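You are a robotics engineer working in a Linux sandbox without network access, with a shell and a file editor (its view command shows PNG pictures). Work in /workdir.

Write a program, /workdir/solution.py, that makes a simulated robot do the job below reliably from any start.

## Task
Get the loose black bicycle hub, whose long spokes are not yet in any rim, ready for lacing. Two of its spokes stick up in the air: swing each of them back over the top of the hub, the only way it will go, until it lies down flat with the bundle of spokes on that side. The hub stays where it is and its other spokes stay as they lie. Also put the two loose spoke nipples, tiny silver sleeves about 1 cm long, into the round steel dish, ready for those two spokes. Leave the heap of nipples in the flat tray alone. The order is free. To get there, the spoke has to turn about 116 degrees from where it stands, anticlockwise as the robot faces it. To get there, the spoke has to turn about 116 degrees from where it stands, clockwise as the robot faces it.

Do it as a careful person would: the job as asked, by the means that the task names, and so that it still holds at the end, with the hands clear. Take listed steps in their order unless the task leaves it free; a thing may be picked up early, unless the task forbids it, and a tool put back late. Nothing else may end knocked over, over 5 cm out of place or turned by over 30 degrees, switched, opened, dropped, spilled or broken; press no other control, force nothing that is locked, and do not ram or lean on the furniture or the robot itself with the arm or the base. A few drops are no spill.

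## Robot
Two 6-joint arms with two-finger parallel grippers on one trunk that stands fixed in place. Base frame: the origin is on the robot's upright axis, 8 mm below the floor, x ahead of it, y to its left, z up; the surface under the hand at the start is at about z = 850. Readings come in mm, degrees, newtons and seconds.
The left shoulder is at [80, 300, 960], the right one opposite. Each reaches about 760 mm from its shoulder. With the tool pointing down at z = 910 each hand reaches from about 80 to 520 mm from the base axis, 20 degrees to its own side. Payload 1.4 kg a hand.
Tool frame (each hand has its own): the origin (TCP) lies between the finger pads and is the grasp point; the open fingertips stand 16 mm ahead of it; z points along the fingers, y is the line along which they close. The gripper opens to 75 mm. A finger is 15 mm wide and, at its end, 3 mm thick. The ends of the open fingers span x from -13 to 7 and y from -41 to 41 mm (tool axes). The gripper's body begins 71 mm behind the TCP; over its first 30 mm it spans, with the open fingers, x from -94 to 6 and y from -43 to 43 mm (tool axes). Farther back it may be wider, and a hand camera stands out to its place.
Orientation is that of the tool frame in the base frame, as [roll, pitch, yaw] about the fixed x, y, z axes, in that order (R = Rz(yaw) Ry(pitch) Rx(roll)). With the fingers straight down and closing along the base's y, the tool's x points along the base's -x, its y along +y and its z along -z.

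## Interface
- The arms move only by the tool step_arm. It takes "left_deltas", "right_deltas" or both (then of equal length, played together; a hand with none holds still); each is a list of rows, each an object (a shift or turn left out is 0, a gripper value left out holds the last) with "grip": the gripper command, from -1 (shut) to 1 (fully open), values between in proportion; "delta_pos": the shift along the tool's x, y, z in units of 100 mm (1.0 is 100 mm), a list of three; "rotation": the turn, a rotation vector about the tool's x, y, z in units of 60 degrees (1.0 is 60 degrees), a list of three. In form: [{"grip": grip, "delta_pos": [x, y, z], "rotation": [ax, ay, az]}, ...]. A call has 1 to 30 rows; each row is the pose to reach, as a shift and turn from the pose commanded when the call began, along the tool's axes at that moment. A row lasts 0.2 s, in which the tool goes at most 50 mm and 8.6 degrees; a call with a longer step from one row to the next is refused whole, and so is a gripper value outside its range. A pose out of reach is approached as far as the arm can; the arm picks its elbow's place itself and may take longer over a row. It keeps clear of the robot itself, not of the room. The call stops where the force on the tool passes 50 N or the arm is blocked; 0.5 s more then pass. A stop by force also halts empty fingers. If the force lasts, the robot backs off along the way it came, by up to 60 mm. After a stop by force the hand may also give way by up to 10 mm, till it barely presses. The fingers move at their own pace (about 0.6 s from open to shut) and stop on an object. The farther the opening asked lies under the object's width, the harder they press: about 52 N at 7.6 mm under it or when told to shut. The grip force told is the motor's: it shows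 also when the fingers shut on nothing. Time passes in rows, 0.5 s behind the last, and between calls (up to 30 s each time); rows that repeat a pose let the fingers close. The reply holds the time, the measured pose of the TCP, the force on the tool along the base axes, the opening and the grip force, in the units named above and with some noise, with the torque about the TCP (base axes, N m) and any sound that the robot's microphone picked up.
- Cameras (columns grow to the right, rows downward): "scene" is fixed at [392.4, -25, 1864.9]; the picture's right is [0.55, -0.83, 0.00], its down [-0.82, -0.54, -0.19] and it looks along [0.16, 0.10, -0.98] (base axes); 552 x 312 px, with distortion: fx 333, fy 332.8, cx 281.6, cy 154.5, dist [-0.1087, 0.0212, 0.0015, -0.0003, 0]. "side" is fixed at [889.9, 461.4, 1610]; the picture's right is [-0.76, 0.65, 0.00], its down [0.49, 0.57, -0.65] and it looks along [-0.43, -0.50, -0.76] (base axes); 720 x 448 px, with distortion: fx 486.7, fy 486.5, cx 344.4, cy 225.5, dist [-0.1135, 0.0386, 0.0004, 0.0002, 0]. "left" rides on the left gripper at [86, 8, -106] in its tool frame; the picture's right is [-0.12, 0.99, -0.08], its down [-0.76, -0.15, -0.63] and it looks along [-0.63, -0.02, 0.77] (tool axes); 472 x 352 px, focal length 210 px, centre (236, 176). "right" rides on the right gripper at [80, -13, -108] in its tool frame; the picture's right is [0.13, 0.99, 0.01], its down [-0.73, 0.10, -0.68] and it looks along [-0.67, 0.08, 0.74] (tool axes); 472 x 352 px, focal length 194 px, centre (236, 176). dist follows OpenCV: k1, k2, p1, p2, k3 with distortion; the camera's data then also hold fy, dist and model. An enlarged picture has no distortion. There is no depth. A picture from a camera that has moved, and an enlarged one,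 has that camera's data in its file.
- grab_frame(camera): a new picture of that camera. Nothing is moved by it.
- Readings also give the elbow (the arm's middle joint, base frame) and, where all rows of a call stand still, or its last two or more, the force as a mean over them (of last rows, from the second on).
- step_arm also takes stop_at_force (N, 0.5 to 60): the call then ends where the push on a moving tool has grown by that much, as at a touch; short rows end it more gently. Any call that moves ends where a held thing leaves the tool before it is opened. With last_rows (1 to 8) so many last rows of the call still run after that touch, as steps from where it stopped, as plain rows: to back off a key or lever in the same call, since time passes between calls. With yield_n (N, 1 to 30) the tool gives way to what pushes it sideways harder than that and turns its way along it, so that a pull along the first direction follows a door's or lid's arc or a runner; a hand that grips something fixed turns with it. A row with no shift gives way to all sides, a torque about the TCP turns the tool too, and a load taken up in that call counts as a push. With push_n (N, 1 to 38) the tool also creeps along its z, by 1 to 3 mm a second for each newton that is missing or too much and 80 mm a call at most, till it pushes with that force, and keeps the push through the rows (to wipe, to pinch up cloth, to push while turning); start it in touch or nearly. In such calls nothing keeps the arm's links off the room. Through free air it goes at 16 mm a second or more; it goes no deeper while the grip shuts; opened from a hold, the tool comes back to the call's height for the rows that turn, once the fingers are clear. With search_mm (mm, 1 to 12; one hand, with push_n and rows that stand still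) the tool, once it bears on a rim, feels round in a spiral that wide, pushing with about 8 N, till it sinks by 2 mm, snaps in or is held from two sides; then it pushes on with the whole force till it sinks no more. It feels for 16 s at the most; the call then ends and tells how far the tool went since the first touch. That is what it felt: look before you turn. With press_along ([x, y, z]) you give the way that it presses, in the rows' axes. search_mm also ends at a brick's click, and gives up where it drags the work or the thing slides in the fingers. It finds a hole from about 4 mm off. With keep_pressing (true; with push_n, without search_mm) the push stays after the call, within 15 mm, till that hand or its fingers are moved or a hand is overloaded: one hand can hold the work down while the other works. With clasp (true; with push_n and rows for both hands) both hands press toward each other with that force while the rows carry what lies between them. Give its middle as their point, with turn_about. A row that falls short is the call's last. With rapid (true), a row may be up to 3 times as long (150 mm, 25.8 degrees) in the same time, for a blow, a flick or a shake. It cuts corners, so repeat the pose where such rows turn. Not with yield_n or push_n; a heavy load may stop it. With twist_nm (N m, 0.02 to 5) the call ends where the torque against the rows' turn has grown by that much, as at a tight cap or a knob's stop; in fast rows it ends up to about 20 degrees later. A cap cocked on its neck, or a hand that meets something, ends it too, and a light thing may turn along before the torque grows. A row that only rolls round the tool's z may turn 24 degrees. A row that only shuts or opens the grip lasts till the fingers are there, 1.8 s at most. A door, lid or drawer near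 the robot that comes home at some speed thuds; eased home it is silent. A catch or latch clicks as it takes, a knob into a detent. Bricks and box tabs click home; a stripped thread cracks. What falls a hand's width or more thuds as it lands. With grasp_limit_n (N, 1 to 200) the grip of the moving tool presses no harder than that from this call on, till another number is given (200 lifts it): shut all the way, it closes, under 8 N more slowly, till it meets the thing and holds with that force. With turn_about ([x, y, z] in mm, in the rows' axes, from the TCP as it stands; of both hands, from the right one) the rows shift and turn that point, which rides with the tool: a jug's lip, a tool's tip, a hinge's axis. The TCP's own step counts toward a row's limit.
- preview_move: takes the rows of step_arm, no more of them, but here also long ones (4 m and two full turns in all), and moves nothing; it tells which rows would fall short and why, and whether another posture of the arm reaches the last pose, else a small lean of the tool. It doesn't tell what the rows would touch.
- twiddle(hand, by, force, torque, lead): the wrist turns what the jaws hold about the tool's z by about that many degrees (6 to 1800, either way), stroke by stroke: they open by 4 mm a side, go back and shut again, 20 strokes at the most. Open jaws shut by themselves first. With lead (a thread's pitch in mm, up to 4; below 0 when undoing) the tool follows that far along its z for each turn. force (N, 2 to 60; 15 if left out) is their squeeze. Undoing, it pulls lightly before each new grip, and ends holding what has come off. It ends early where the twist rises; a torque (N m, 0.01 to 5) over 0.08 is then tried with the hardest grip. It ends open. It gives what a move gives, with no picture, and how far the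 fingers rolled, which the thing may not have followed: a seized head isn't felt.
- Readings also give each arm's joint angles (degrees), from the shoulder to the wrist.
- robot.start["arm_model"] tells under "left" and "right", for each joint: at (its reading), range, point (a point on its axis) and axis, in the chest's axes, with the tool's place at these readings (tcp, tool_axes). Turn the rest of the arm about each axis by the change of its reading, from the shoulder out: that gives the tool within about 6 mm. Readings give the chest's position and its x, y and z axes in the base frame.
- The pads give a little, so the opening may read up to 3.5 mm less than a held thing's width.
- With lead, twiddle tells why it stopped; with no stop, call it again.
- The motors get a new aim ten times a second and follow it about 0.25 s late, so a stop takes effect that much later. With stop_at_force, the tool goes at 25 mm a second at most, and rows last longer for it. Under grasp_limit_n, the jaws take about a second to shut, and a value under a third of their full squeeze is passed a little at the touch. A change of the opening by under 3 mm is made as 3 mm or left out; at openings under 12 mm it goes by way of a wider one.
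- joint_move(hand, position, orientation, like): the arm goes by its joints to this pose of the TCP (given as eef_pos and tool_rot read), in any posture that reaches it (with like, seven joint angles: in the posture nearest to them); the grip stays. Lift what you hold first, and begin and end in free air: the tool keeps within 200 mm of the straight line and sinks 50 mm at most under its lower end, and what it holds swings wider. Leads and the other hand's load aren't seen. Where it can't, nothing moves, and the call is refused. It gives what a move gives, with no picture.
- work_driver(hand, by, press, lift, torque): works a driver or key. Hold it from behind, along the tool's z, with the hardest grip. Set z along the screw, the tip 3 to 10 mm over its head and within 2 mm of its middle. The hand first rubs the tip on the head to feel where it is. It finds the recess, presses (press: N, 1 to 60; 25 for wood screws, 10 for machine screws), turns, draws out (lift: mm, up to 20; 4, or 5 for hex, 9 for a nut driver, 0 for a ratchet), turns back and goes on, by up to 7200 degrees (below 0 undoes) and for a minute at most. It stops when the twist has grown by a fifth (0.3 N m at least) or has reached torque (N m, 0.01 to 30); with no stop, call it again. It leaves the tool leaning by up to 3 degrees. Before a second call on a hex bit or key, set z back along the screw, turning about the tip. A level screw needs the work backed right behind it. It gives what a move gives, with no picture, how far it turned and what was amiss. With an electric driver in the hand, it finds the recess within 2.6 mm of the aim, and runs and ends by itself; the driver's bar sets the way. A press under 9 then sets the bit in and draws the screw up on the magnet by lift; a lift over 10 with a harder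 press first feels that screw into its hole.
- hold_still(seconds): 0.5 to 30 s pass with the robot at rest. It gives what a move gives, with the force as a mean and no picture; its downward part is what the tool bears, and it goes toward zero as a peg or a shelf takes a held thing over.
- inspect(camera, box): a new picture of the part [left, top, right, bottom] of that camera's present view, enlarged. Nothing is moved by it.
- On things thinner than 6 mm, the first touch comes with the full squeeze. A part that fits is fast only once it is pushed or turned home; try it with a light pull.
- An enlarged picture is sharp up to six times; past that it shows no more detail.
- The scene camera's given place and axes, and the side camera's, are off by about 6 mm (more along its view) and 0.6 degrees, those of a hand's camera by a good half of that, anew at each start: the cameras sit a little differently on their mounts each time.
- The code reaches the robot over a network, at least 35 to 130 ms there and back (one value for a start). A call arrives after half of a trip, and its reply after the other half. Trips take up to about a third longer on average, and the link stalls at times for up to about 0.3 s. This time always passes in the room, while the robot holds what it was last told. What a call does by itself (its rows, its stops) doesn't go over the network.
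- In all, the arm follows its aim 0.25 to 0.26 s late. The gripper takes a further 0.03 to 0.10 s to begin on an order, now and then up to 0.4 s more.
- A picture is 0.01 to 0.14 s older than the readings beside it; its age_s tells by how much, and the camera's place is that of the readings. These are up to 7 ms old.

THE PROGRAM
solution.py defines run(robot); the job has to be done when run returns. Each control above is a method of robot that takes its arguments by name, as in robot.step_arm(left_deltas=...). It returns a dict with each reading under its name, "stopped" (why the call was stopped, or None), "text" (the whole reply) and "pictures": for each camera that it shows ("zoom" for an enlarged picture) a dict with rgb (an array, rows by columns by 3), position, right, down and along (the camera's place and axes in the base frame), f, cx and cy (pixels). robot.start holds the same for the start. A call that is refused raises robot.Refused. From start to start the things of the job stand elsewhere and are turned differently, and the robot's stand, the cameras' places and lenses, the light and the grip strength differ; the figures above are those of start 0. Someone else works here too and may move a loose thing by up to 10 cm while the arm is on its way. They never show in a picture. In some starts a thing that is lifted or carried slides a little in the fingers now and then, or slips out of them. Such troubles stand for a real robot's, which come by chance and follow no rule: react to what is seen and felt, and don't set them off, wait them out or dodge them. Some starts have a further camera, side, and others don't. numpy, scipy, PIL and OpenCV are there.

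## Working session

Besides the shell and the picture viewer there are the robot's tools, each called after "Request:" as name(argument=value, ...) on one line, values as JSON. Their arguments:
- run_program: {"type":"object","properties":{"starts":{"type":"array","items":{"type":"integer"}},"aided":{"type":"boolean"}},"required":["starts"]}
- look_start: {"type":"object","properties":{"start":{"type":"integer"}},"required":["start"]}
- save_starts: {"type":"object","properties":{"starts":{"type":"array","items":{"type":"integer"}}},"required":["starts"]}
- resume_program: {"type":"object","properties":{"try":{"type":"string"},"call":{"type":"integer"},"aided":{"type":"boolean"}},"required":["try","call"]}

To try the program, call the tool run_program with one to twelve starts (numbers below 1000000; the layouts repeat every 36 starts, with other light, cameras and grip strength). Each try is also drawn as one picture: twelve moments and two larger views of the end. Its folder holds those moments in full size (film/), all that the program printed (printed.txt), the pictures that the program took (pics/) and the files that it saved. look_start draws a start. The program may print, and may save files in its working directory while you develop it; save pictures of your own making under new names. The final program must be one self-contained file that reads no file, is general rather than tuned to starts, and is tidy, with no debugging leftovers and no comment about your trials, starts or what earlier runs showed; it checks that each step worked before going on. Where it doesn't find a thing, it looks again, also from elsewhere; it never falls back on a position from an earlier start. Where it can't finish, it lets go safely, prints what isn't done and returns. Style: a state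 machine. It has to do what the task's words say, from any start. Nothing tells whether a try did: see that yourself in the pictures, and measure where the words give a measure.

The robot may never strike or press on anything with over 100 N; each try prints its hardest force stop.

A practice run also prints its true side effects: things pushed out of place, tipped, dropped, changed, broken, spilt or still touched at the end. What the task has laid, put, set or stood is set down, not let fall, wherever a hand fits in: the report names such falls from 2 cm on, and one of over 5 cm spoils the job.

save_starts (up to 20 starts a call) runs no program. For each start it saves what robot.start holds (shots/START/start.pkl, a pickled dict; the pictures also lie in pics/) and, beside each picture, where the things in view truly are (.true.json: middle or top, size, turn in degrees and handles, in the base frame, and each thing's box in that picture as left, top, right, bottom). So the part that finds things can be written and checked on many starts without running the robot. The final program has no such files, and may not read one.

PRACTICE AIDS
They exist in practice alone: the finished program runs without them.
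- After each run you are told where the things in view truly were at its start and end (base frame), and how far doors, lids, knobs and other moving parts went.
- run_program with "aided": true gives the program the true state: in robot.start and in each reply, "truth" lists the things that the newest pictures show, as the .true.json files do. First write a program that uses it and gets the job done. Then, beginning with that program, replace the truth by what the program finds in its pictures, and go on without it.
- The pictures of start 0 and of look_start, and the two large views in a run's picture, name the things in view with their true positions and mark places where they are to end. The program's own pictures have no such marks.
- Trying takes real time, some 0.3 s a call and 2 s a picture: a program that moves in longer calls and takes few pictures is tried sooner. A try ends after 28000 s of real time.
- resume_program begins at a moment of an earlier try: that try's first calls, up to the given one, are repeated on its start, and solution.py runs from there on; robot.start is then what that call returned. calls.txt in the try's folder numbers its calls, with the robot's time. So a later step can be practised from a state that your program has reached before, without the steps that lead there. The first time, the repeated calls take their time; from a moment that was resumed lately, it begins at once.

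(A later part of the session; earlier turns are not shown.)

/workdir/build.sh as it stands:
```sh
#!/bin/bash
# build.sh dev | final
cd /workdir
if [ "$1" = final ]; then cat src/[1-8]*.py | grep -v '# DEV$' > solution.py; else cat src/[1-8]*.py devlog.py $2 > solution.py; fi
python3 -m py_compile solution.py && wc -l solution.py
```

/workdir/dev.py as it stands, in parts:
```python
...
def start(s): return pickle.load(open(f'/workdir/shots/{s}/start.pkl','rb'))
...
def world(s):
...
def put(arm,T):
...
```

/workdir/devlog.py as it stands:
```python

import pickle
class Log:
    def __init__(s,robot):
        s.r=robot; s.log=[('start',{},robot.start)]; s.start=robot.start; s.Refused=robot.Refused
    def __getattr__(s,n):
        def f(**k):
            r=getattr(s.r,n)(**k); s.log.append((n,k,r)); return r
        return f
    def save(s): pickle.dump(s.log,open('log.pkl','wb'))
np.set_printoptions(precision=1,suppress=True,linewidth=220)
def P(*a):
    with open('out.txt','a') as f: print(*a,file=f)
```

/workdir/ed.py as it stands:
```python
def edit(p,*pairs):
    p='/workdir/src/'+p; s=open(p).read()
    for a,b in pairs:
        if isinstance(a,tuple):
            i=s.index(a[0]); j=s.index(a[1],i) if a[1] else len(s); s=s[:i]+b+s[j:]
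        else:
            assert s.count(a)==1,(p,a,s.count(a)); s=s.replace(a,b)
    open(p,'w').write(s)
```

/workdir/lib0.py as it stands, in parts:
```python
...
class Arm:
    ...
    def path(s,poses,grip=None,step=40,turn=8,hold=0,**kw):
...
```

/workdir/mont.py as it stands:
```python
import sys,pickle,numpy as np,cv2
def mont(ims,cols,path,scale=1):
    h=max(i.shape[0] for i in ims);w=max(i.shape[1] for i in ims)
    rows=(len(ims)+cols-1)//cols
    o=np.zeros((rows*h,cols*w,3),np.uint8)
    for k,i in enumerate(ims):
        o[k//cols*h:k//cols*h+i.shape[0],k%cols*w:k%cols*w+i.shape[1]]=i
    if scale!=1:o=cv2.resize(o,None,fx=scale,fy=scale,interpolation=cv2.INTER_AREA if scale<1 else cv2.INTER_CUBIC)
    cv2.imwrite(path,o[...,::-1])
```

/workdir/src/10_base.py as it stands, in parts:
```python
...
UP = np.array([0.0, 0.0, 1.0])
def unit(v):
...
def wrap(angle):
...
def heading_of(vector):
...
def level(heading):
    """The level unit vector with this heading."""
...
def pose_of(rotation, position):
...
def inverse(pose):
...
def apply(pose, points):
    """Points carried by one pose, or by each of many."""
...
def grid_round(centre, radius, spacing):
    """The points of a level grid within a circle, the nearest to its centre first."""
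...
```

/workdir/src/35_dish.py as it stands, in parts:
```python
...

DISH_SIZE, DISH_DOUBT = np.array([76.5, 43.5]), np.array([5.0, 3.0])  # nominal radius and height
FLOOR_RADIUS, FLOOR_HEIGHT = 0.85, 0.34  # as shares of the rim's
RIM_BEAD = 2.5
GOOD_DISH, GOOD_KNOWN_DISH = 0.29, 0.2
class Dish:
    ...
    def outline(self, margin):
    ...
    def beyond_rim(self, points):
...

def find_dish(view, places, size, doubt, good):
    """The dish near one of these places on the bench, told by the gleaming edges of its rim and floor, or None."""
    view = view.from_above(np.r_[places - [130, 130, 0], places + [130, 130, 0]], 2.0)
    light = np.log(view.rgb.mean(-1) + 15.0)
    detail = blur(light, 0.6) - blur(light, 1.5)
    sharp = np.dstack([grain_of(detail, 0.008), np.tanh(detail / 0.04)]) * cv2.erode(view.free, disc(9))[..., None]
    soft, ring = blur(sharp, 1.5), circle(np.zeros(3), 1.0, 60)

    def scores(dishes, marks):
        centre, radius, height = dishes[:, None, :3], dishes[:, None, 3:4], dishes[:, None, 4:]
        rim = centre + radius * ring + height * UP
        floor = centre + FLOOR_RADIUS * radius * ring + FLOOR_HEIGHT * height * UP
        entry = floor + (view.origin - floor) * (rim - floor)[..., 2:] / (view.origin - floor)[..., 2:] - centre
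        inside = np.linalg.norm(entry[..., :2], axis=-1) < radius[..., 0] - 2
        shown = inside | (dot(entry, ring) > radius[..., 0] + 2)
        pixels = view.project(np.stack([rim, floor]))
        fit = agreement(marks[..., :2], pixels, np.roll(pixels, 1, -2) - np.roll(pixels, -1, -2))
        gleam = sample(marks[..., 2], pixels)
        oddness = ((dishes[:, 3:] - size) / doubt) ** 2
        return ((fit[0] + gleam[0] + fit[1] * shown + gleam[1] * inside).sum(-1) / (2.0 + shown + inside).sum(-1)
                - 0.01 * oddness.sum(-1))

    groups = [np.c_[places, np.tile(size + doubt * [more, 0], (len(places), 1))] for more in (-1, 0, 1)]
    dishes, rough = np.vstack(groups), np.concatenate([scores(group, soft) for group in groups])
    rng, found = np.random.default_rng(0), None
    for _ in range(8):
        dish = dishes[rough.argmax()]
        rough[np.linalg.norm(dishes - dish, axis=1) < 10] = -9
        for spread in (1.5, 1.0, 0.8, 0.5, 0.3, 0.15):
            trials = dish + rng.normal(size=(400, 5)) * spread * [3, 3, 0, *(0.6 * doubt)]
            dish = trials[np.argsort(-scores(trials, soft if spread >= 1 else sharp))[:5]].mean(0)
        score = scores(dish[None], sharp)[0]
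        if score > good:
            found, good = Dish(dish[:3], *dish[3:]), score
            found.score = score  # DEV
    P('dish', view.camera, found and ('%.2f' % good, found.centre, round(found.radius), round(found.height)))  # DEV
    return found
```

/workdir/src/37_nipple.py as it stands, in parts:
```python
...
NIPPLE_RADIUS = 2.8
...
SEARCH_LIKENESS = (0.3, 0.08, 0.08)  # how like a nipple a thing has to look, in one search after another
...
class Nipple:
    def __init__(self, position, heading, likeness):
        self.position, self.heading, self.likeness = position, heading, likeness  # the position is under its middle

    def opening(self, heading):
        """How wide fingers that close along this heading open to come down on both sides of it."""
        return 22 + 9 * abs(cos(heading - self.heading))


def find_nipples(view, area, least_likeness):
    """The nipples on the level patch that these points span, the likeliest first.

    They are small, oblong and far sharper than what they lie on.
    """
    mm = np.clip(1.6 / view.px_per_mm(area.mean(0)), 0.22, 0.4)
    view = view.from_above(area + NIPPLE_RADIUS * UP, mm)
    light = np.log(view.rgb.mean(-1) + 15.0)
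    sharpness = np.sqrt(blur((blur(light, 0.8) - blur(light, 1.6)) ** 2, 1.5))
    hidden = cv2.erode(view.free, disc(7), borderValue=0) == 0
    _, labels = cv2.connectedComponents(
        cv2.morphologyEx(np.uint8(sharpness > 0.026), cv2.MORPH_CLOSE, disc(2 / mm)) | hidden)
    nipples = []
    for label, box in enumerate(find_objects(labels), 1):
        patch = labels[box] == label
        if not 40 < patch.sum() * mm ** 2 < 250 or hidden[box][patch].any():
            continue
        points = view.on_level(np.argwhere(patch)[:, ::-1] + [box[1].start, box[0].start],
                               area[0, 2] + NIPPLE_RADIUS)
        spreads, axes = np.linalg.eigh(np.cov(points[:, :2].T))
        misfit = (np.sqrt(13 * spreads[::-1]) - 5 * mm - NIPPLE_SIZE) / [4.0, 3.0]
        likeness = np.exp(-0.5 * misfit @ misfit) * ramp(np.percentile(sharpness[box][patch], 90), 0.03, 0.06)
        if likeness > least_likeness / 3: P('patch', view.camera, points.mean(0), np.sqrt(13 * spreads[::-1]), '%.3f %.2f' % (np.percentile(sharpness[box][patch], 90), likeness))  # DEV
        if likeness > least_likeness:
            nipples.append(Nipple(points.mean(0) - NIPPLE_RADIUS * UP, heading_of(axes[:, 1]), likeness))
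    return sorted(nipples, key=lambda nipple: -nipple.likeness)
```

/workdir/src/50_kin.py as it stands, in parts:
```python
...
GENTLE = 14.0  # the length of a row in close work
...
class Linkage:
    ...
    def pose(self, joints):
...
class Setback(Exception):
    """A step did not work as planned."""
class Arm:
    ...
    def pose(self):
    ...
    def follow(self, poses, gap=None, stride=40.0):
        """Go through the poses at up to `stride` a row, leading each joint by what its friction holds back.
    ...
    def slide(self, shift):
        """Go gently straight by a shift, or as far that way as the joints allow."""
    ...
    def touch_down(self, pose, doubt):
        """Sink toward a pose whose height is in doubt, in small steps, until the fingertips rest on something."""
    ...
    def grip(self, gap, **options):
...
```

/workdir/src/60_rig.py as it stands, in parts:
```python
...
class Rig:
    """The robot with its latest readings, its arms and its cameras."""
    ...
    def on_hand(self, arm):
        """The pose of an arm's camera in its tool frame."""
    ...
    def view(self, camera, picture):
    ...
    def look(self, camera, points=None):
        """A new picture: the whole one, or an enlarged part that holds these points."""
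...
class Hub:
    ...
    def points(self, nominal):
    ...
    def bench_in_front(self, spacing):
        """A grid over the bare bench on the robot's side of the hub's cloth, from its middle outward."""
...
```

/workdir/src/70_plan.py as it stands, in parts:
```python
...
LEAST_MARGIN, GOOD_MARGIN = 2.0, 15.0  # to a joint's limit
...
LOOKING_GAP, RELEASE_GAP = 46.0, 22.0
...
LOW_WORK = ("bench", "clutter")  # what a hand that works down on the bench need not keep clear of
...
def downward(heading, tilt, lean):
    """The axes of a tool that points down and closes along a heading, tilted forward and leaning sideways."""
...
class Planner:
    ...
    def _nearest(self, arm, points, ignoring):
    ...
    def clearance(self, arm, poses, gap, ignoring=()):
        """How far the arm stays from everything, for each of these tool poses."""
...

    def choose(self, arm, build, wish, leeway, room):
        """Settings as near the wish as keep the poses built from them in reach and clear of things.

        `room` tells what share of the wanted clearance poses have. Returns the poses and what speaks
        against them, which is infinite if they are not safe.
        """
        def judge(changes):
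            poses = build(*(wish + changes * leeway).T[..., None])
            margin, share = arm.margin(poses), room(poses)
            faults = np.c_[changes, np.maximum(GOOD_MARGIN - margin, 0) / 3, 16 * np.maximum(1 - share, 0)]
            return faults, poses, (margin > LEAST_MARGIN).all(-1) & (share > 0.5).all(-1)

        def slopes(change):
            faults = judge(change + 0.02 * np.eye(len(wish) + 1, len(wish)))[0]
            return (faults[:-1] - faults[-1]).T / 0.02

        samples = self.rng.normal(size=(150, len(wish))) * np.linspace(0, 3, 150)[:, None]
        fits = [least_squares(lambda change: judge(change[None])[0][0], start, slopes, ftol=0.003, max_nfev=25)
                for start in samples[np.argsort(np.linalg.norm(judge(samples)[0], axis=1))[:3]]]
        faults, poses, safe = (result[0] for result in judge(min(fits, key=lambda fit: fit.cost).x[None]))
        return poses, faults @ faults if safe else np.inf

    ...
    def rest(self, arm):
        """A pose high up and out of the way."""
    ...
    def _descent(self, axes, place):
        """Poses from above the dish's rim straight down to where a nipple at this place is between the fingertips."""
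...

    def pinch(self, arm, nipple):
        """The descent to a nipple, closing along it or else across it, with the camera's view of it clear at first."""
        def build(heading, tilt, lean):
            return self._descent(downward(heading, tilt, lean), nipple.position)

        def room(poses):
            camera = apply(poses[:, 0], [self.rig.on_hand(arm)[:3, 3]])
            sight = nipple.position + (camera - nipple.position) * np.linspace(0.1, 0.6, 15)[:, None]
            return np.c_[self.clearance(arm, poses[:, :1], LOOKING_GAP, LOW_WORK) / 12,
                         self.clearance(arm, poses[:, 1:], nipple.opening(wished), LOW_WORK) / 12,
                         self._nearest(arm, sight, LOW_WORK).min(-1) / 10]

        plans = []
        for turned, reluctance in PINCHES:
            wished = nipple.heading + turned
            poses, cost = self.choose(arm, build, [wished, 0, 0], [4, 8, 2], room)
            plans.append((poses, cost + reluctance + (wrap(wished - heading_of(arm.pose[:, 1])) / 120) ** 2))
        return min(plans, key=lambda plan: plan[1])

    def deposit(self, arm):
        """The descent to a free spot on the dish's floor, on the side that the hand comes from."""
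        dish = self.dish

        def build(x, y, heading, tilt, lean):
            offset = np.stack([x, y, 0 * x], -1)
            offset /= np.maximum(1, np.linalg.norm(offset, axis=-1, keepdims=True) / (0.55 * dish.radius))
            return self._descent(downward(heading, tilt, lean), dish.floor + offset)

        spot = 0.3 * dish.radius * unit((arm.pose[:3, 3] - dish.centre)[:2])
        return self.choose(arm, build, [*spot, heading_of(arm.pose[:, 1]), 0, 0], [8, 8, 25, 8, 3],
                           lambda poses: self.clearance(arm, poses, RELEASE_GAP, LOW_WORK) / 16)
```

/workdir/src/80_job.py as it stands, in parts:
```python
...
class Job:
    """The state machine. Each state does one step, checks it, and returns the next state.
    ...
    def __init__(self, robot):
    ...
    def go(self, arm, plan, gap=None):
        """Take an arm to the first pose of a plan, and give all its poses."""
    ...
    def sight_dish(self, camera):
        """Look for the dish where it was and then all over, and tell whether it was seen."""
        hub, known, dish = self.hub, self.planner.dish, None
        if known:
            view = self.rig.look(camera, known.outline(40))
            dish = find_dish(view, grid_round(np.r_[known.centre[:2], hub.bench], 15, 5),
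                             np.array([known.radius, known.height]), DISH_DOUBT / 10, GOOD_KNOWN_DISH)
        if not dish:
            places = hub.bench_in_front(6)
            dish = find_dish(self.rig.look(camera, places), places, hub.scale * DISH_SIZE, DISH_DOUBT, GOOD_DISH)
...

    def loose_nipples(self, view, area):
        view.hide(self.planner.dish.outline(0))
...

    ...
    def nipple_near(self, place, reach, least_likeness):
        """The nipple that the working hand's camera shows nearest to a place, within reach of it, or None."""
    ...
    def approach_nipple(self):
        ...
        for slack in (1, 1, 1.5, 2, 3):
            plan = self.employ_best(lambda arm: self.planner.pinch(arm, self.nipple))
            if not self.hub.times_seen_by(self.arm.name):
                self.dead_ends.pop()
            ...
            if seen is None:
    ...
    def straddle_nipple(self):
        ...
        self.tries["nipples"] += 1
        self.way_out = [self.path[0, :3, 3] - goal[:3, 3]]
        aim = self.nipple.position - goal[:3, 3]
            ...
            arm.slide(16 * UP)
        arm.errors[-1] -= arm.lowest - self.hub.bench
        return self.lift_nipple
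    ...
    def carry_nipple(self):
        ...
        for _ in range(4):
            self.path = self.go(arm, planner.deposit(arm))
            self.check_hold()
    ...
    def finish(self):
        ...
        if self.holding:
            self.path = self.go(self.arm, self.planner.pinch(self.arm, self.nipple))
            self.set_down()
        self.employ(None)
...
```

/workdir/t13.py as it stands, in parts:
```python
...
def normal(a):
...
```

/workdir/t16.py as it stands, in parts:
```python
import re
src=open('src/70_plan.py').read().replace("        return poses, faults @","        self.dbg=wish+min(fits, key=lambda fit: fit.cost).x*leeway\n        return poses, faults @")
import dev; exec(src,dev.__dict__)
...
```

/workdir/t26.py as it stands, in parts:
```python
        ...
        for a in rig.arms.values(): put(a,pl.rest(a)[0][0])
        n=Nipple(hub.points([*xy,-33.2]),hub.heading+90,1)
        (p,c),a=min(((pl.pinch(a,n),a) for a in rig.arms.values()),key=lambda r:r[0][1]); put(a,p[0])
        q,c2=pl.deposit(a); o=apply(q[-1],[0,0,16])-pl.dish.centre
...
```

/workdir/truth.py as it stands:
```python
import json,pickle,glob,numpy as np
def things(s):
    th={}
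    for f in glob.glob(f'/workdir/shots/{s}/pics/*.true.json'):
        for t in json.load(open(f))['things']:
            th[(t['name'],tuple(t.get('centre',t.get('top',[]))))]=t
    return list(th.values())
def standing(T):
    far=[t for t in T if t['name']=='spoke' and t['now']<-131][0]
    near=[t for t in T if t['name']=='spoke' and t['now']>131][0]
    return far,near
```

View /workdir/v/a.png

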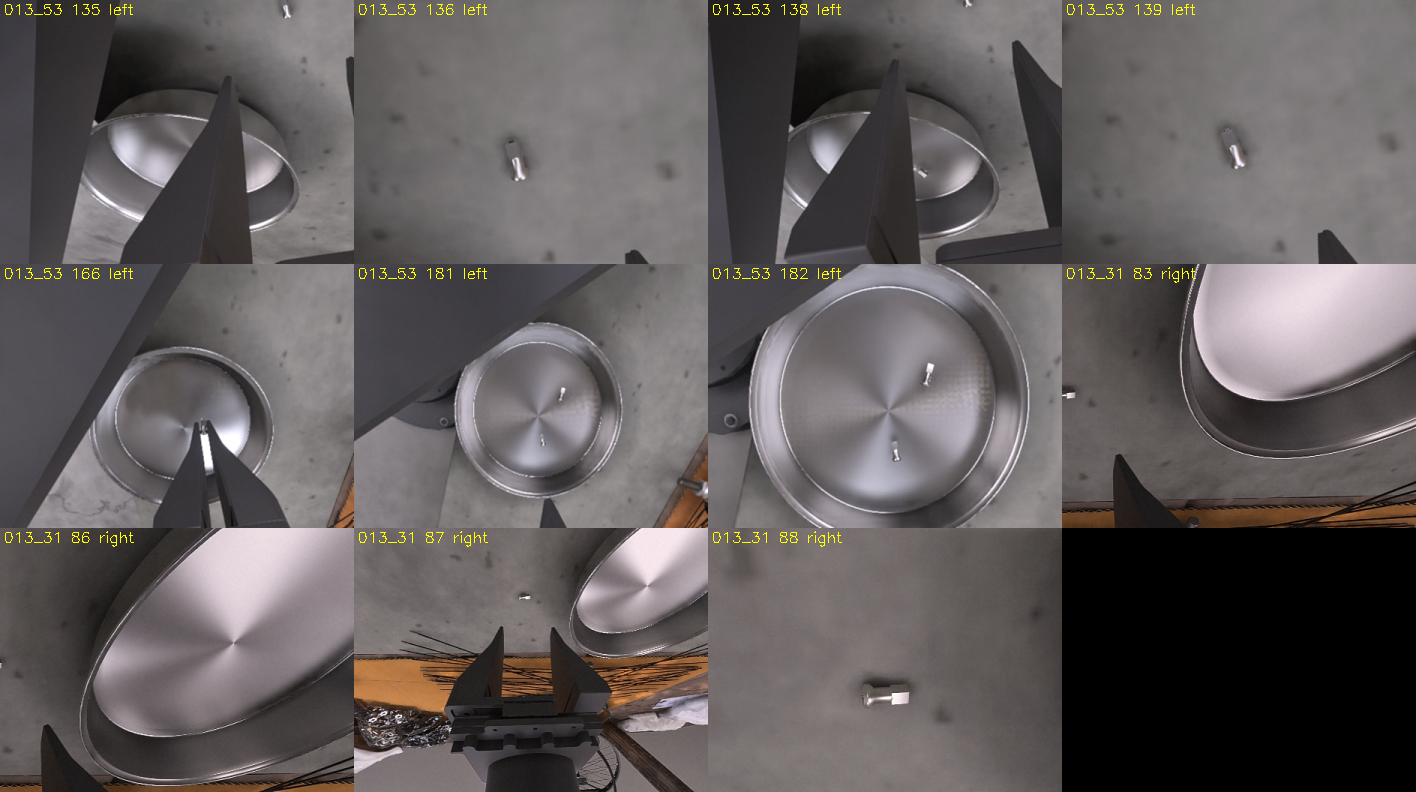

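```bash
cd /workdir && cat > e.py <<'EOF'
from ed import edit
edit('37_nipple.py',
(('''    def __init__(self, position, heading, likeness):''','''    def opening'''),
'''    def __init__(self, position, heading, likeness, sight):
        self.position, self.heading, self.likeness = position, heading, likeness  # the position is under its middle
        self.sight = sight  # the way that the camera looked at it

    def at_level(self, height):
        """Its position if what it lies on is at this height."""
        return self.position + self.sight * (height - self.position[2]) / self.sight[2]

'''),
('''            nipples.append(Nipple(points.mean(0) - NIPPLE_RADIUS * UP, heading_of(axes[:, 1]), likeness))''',
'''            middle = points.mean(0)
            nipples.append(Nipple(middle - NIPPLE_RADIUS * UP, heading_of(axes[:, 1]), likeness, middle - view.origin))'''))
edit('70_plan.py',
(('''    def pinch(''','''        plans = []'''),
'''    def pinch(self, arm, nipple, daring):
        """A pose from which the camera sees a nipple, and the descent to it, closing along it or else across it.

        The hand may come nearer to things than usual by `daring`.
        """
        def build(heading, tilt, lean, ahead, more_tilt):
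            above = self._descent(downward(heading, tilt + more_tilt, lean),
                                  nipple.position + ahead[..., None] * level(heading - 90))
            return np.hstack([above[:, :1], self._descent(downward(heading, tilt, lean), nipple.position)])

        def room(poses):
            camera = apply(poses[:, 0], [self.rig.on_hand(arm)[:3, 3]])
            sight = nipple.position + (camera - nipple.position) * np.linspace(0.1, 0.6, 15)[:, None]
            return (daring + np.c_[self.clearance(arm, poses[:, :1], LOOKING_GAP, LOW_WORK),
                                   self.clearance(arm, poses[:, 1:], nipple.opening(wished), LOW_WORK),
                                   self._nearest(arm, sight, LOW_WORK).min(-1)]) / 12

'''),
('[wished, 0, 0], [4, 8, 2]','[wished, 0, 0, 0, 0], [4, 8, 2, 22, 5]'))
edit('35_dish.py',
('''def find_dish(view, places, size, doubt, good):
    """The dish near one of these places on the bench, told by the gleaming edges of its rim and floor, or None."""''',
'''def find_dish(view, places, size, doubt):
    """The likeliest dish near these places on the bench, and how clearly the edges of its rim and floor gleam."""'''),
('''    rng, found = np.random.default_rng(0), None''','''    rng, fits = np.random.default_rng(0), []'''),
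(('''        score = scores(dish[None], sharp)[0]''',None),'''        fits.append(dish)
    clarity = scores(np.array(fits), sharp)
    x, y, _, radius, height = fits[clarity.argmax()]
    P('dish', view.camera, '%.2f' % clarity.max(), fits[clarity.argmax()] - [0, 0, places[0, 2], 0, 0])  # DEV
    return Dish(np.array([x, y, places[0, 2]]), radius, height), clarity.max()

'''),
('''        oddness = ((dishes[:, 3:] - size) / doubt) ** 2''','''        oddness = ((dishes[:, 2:] - [places[0, 2], *size]) / doubt) ** 2'''),
('''np.tile(size + doubt * [more, 0], (len(places), 1))''','''np.tile(size + [more * doubt[1], 0], (len(places), 1))'''),
('[3, 3, 0, *(0.6 * doubt)]','[3, 3, *(0.6 * doubt)]'),
('''DISH_SIZE, DISH_DOUBT = np.array([76.5, 43.5]), np.array([5.0, 3.0])  # nominal radius and height
''','''DISH_SIZE = np.array([76.5, 43.5])  # nominal radius and height
NEW_DISH_DOUBT, KNOWN_DISH_DOUBT = np.array([[0.5, 5.0, 3.0], [5.0, 1.0, 0.7]])  # about its level, radius and height
'''))
edit('80_job.py',
(('''        """Look for the dish where it was and then''','''    def loose_nipples'''),
'''        """Look for the dish round where it was and then all over, and tell whether it was seen."""
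        hub, known = self.hub, self.planner.dish
        searches = [(hub.bench_in_front(6), hub.bench_in_front(25), hub.scale * DISH_SIZE, NEW_DISH_DOUBT)]
        if known:
            searches.insert(0, (grid_round(np.r_[known.centre[:2], hub.bench], 115, 6), known.outline(115),
                                np.array([known.radius, known.height]), KNOWN_DISH_DOUBT))
        for places, span, size, doubt in searches:
            dish, clarity = find_dish(self.rig.look(camera, span), places, size, doubt)
            in_place = known and np.linalg.norm(dish.centre - known.centre) < 15
            if clarity > (GOOD_KNOWN_DISH if in_place else GOOD_DISH):
                self.planner.dish = dish
                return True
        return False

'''),
('self.planner.pinch(arm, self.nipple))\n            if not','self.planner.pinch(arm, self.nipple, 5 * self.searches))\n            if not'),
(('''        self.way_out = [self.path[0, :3, 3] - goal[:3, 3]]''','''        arm.errors[-1]'''),
'''        self.way_out = [self.path[1, :3, 3] - goal[:3, 3]]
        aim = self.nipple.position - goal[:3, 3]
        arm.grip(self.nipple.opening(heading_of(goal[:, 1])))
        arm.follow(self.path[1], stride=GENTLE)
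        for doubt in (14, 3, 3, 3):
            arm.touch_down(goal, doubt)
            middle = np.r_[(arm.pose[:3, 3] + aim)[:2], arm.lowest]
            seen = self.nipple_near(middle, 8, SEARCH_LIKENESS[-1]) or self.nipple
            miss = seen.at_level(arm.lowest) - middle
            P('touch', '%.1f' % (arm.lowest - self.hub.bench), seen is not self.nipple, miss @ goal[:3, :2], round(wrap(seen.heading - heading_of(goal[:, 1]))), 'blind', (self.nipple.at_level(arm.lowest) - middle) @ goal[:3, :2])  # DEV
            if (np.abs(miss @ goal[:3, :2]) < [2.0, 4.0]).all():
                break
            goal = pose_of(goal[:3, :3], arm.pose[:3, 3] + miss)
            arm.slide(16 * UP)
        else:
            raise Setback("the fingers do not come down round the nipple")
'''),
('''            self.path = self.go(self.arm, self.planner.pinch(self.arm, self.nipple))
''','''            poses, cost = self.planner.pinch(self.arm, self.nipple, 10)
            self.path = self.go(self.arm, (poses[1:], cost))
'''))
EOF
python3 e.py && cat >> devlog.py <<'EOF'
VIEWS = []
_look = Rig.look
def _logged_look(s, camera, points=None):
    import inspect
    v = _look(s, camera, points); VIEWS.append((len(s.robot.log) - 1, inspect.stack()[1].function, v.pose.copy(), v.free.copy(), JOB[0].hub.pose, JOB[0].hub.scale, JOB[0].planner.dish and dict(JOB[0].planner.dish.__dict__))); return v
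Rig.look = _logged_look
JOB = []
_run = Job.run
def _logged_run(s):
    JOB[:] = [s]; VIEWS.clear()
    try: _run(s)
    finally: pickle.dump(VIEWS, open('views.pkl', 'wb'))
Job.run = _logged_run
EOF
sed -i 's/hub.heading+90,1)/hub.heading+90,1,-UP)/; s/pl.pinch(a,n)/pl.pinch(a,n,0)/; s/put(a,p\[0\])$/put(a,p[1])/' t26.py; python3 t26.py '[0,3,9,14,17,27,29,34]'
```

```text
 0 | 15.2 r h   3 t-19 l  2 m 13 cl 12 > 18.7 r h  23 t  0 l 11 m 11 cl 15 [ 4. -9.]|  3.6 l h  87 t 15 l -0 m 14 cl 32 >  2.5 l h  83 t 11 l -1 m 14 cl 15 [11. 27.]
 3 |  2.2 r h  94 t 12 l  0 m 14 cl 28 >  2.6 r h  99 t 12 l  1 m 14 cl 25 [  7. -23.]|  3.6 l h  94 t 10 l -2 m 13 cl 14 >  2.7 l h  88 t 12 l -1 m 14 cl 24 [ 7. 23.]
 9 |  0.0 r h  86 t  0 l -0 m 40 cl 22 >  0.0 r h  87 t  0 l -0 m 29 cl 15 [ -0. -20.]|  5.2 l h 174 t -5 l  0 m 15 cl 21 >  0.4 l h 159 t  2 l  0 m 15 cl 16 [ 5. 18.]
14 |  8.0 r h  -1 t-10 l -0 m 14 cl 16 >  0.5 r h  14 t  3 l  1 m 15 cl 16 [  3. -20.]|  0.1 l h  84 t  2 l -0 m 15 cl 17 >  0.9 l h  87 t  7 l -1 m 15 cl 18 [ 5. 21.]
17 |  0.0 l h 132 t  0 l -0 m 43 cl 22 >  1.6 l h 156 t  1 l  1 m 26 cl 16 [16. -3.]| 17.9 l h  31 t  5 l -5 m 25 cl 11 >  0.5 l h  36 t -3 l -1 m 30 cl 15 [ 2. 26.]
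27 |  8.3 r h   2 t-10 l -0 m 14 cl 22 >  0.7 r h  20 t  1 l  0 m 15 cl 16 [  1. -20.]|  0.1 l h  86 t  0 l  0 m 33 cl 17 >  0.0 l h  85 t  0 l  0 m 27 cl 15 [ 7. 20.]
29 |  0.0 r h  85 t  0 l  0 m 21 cl 25 >  1.2 r h  87 t  7 l  2 m 14 cl 20 [  5. -24.]|  7.8 l h  86 t  5 l -1 m 13 cl 16 >  1.5 l h 100 t  1 l  1 m 24 cl 15 [27.  2.]
34 |  9.2 r h-175 t 16 l  1 m 26 cl 12 >  1.4 r h-177 t  8 l -1 m 14 cl 31 [  4. -24.]|  0.0 l h  94 t  0 l  0 m 24 cl 18 >  0.0 l h  94 t  0 l  0 m 20 cl 16 [ 3. 23.]
```

```bash
cd /workdir && cat > e.py <<'EOF'
from ed import edit
edit('80_job.py',('for doubt in (14, 3, 3, 3):','for doubt, slack in ((14, 2), (3, 2.5), (3, 3), (3, 4)):'),('< [2.0, 4.0]).all()','< [slack, slack + 2]).all()'))
EOF
python3 e.py; cat > t30.py <<'EOF'
from dev import *
rng=np.random.default_rng(int(sys.argv[1])); N=int(sys.argv[2]); bad=0; C=[]
for it in range(N):
    s=int(rng.integers(36)); rig,hub,pl=world(s); hub.raised={}; pl.arms=[]; pl.dish.radius-=2.5; pl.dish.height-=2
    nips=[hub.points([*xy,-33.2]) for xy in ([(-188.5,-106),(-178,145)] if hub.scale>.96 else [(-185,-131),(-174,121)])]
    which=rng.integers(2); what=rng.choice(['dish','nip'])
    while 1:
        d=rng.uniform(50,100)*level(np.array(rng.uniform(0,360))); c=pl.dish.centre+d*(what=='dish'); q=[n+d*(what=='nip')*(i==which) for i,n in enumerate(nips)]
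        X=lambda p:apply(inverse(hub.pose),p)[0]/hub.scale
        if min(np.linalg.norm((n-c)[:2]) for n in q)>pl.dish.radius+15 and -300<X(c)<-165 and X(q[which])<-105 and c[0]>230 and q[which][0]>215: break
    pl.dish.centre=c
    for a in rig.arms.values(): put(a,pl.rest(a)[0][0])
    n=Nipple(q[which],hub.heading+90+rng.normal()*20*(what=='nip'),1,-UP); res=[]
    for a in rig.arms.values():
        p,c1=pl.pinch(a,n,0); put(a,p[1]); c2=pl.deposit(a)[1]; res.append((c1,c2))
    res=np.array(res); b=res[:,0].argmin(); C.append(res[b].sum())
    if not np.isfinite(res[b].sum()): bad+=1; print(s,what,'dish',c[:2].round(),'nip',n.position[:2].round(),'gap %.0f'%pl.dish.beyond_rim(n.position),res.round().tolist())
print(bad,N,np.percentile(np.minimum(C,999),[50,80,90,95]))
EOF
export OMP_NUM_THREADS=1; (python3 t30.py 1 110 > /tmp/a1 &  python3 t30.py 2 110 > /tmp/a2; wait); cat /tmp/a1 /tmp/a2
```

```text
Still running in the background as job /tmp/bash_jobs.1000/7aea2130d84a (pid 4971).
```

```bash
cd /workdir && cat /tmp/a1 /tmp/a2; ps aux | grep t30 | head -3; kill -- -$(cat /tmp/bash_jobs.1000/7aea2130d84a/pid); sed -i 's/    while 1:/    for _ in range(300):/; s/^    pl.dish.centre=c$/    else: continue\n    pl.dish.centre=c/' t30.py; export OMP_NUM_THREADS=1; (timeout 500 python3 -u t30.py 1 110 > /tmp/a1 &  timeout 500 python3 -u t30.py 2 110 > /tmp/a2; wait); cat /tmp/a1 /tmp/a2
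```

```text
agent     5195  0.0  0.0   4320  2692 ?        S    09:03   0:00 grep t30
34 nip dish [381.  73.] nip [414. 316.] gap 168 [[inf, 0.0], [inf, 3.0]]
15 nip dish [474. -22.] nip [542.  42.] gap 20 [[inf, 8.0], [inf, 5.0]]
5 nip dish [379. 153.] nip [537. 245.] gap 109 [[inf, 0.0], [inf, 38.0]]
35 nip dish [374.  27.] nip [ 472. -117.] gap 106 [[inf, 0.0], [inf, 0.0]]
4 nip dish [339.  72.] nip [448. 251.] gap 143 [[inf, 0.0], [inf, 0.0]]
5 dish dish [378. 241.] nip [460. -56.] gap 234 [[9.0, 0.0], [2.0, inf]]
11 nip dish [463.  38.] nip [572. 211.] gap 122 [[inf, 3.0], [inf, 8.0]]
7 110 [  4.8  23.6  93.1 999. ]
0 nip dish [465.  55.] nip [542. 118.] gap 17 [[inf, 2.0], [inf, 21.0]]
24 nip dish [433.  27.] nip [529.  54.] gap 22 [[inf, 2.0], [inf, 5.0]]
5 dish dish [385. 220.] nip [460. -56.] gap 212 [[9.0, 0.0], [2.0, inf]]
0 dish dish [534.  85.] nip [525. -56.] gap 59 [[79.0, 8.0], [7.0, inf]]
22 nip dish [379.  58.] nip [460. 288.] gap 172 [[inf, 0.0], [inf, 2.0]]
0 nip dish [465.  55.] nip [599. -17.] gap 70 [[inf, 3.0], [inf, 12.0]]
5 nip dish [379. 153.] nip [469. 129.] gap 19 [[inf, 0.0], [inf, 12.0]]
7 110 [  1.7  15.3  56.6 999. ]
```

```bash
cd /workdir && cat > e.py <<'EOF'
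from ed import edit
edit('70_plan.py',
('def choose(self, arm, build, wish, leeway, room):','def choose(self, arm, build, wish, leeway, room, least_room=0.5):'),
('''            faults = np.c_[changes, np.maximum(GOOD_MARGIN - margin, 0) / 3, 16 * np.maximum(1 - share, 0)]
            return faults, poses, (margin > LEAST_MARGIN).all(-1) & (share > 0.5).all(-1)''',
'''            strain = np.maximum(GOOD_MARGIN - margin, 0) / 3 + 6 * np.maximum(LEAST_MARGIN + 1 - margin, 0)
            faults = np.c_[changes, strain, 16 * np.maximum(1 - share, 0)]
            return faults, poses, (margin > LEAST_MARGIN).all(-1) & (share > least_room).all(-1)'''),
(('''    def pinch(''','''        def build(heading, tilt, lean, ahead'''),'''    def pinch(self, arm, nipple):
        """A pose from which the camera sees a nipple, and the descent to it, closing along it or else across it."""
'''),
(('''            return (daring + np.c_''','''        plans = []'''),'''            return np.c_[self.clearance(arm, poses[:, :1], LOOKING_GAP, LOW_WORK),
                         self.clearance(arm, poses[:, 1:], nipple.opening(wished), LOW_WORK),
                         self._nearest(arm, sight, LOW_WORK).min(-1)] / 12

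'''),
('[4, 8, 2, 22, 5], room)','[4, 8, 2, 22, 5], room, least_room=0.1)'),
('''    def deposit(self, arm):''','''    def deposit(self, arm, start):'''),
('unit((arm.pose[:3, 3] - dish.centre)[:2])','unit((start[:3, 3] - dish.centre)[:2])'),
('[*spot, heading_of(arm.pose[:, 1]), 0, 0]','[*spot, heading_of(start[:, 1]), 0, 0]'),
('''RELEASE_GAP, LOW_WORK) / 16)
''','''RELEASE_GAP, LOW_WORK) / 16)

    def fetch(self, arm, nipple):
        """The pinch, counting against it also what speaks against this arm's way on into the dish."""
        poses, cost = self.pinch(arm, nipple)
        return poses, cost + self.deposit(arm, poses[1])[1]
'''))
edit('80_job.py',('self.planner.pinch(arm, self.nipple, 5 * self.searches)','self.planner.fetch(arm, self.nipple)'),
('self.nipple, 10)','self.nipple)'),('planner.deposit(arm))','planner.deposit(arm, arm.pose))'))
EOF
python3 e.py; sed -i 's/pl.pinch(a,n,0)/pl.pinch(a,n)/; s/pl.deposit(a)/pl.deposit(a,a.pose)/' t26.py t30.py; sed -i 's/b=res\[:,0\].argmin()/b=res.sum(1).argmin()/; s/,.gap %.0f.%/,(apply(inverse(hub.pose),n.position)[:2]\/hub.scale).round(),"gap %.0f"%/' t30.py
export OMP_NUM_THREADS=1; (timeout 560 python3 -u t30.py 1 110 > /tmp/a1 &  timeout 560 python3 -u t30.py 2 110 > /tmp/a2; wait); cat /tmp/a1 /tmp/a2
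```

```text
11 nip dish [463.  38.] nip [572. 211.] [-116.  204.] gap 122 [[inf, 3.0], [inf, 8.0]]
17 dish dish [258. 280.] nip [231. 364.] [-174.  121.] gap 16 [[inf, 0.0], [inf, 24.0]]
2 110 [  4.8  23.6  91.6 253.9]
0 nip dish [465.  55.] nip [542. 118.] [-181.   63.] gap 17 [[inf, 2.0], [inf, 21.0]]
0 nip dish [465.  55.] nip [599. -17.] [-118.  -64.] gap 70 [[inf, 4.0], [inf, 10.0]]
5 nip dish [379. 153.] nip [469. 129.] [-192.   75.] gap 19 [[inf, 0.0], [inf, 12.0]]
3 110 [  1.3  12.4  52.9 244.4]
```

```bash
cd /workdir; ./build.sh dev
```

```text
1654 solution.py
```

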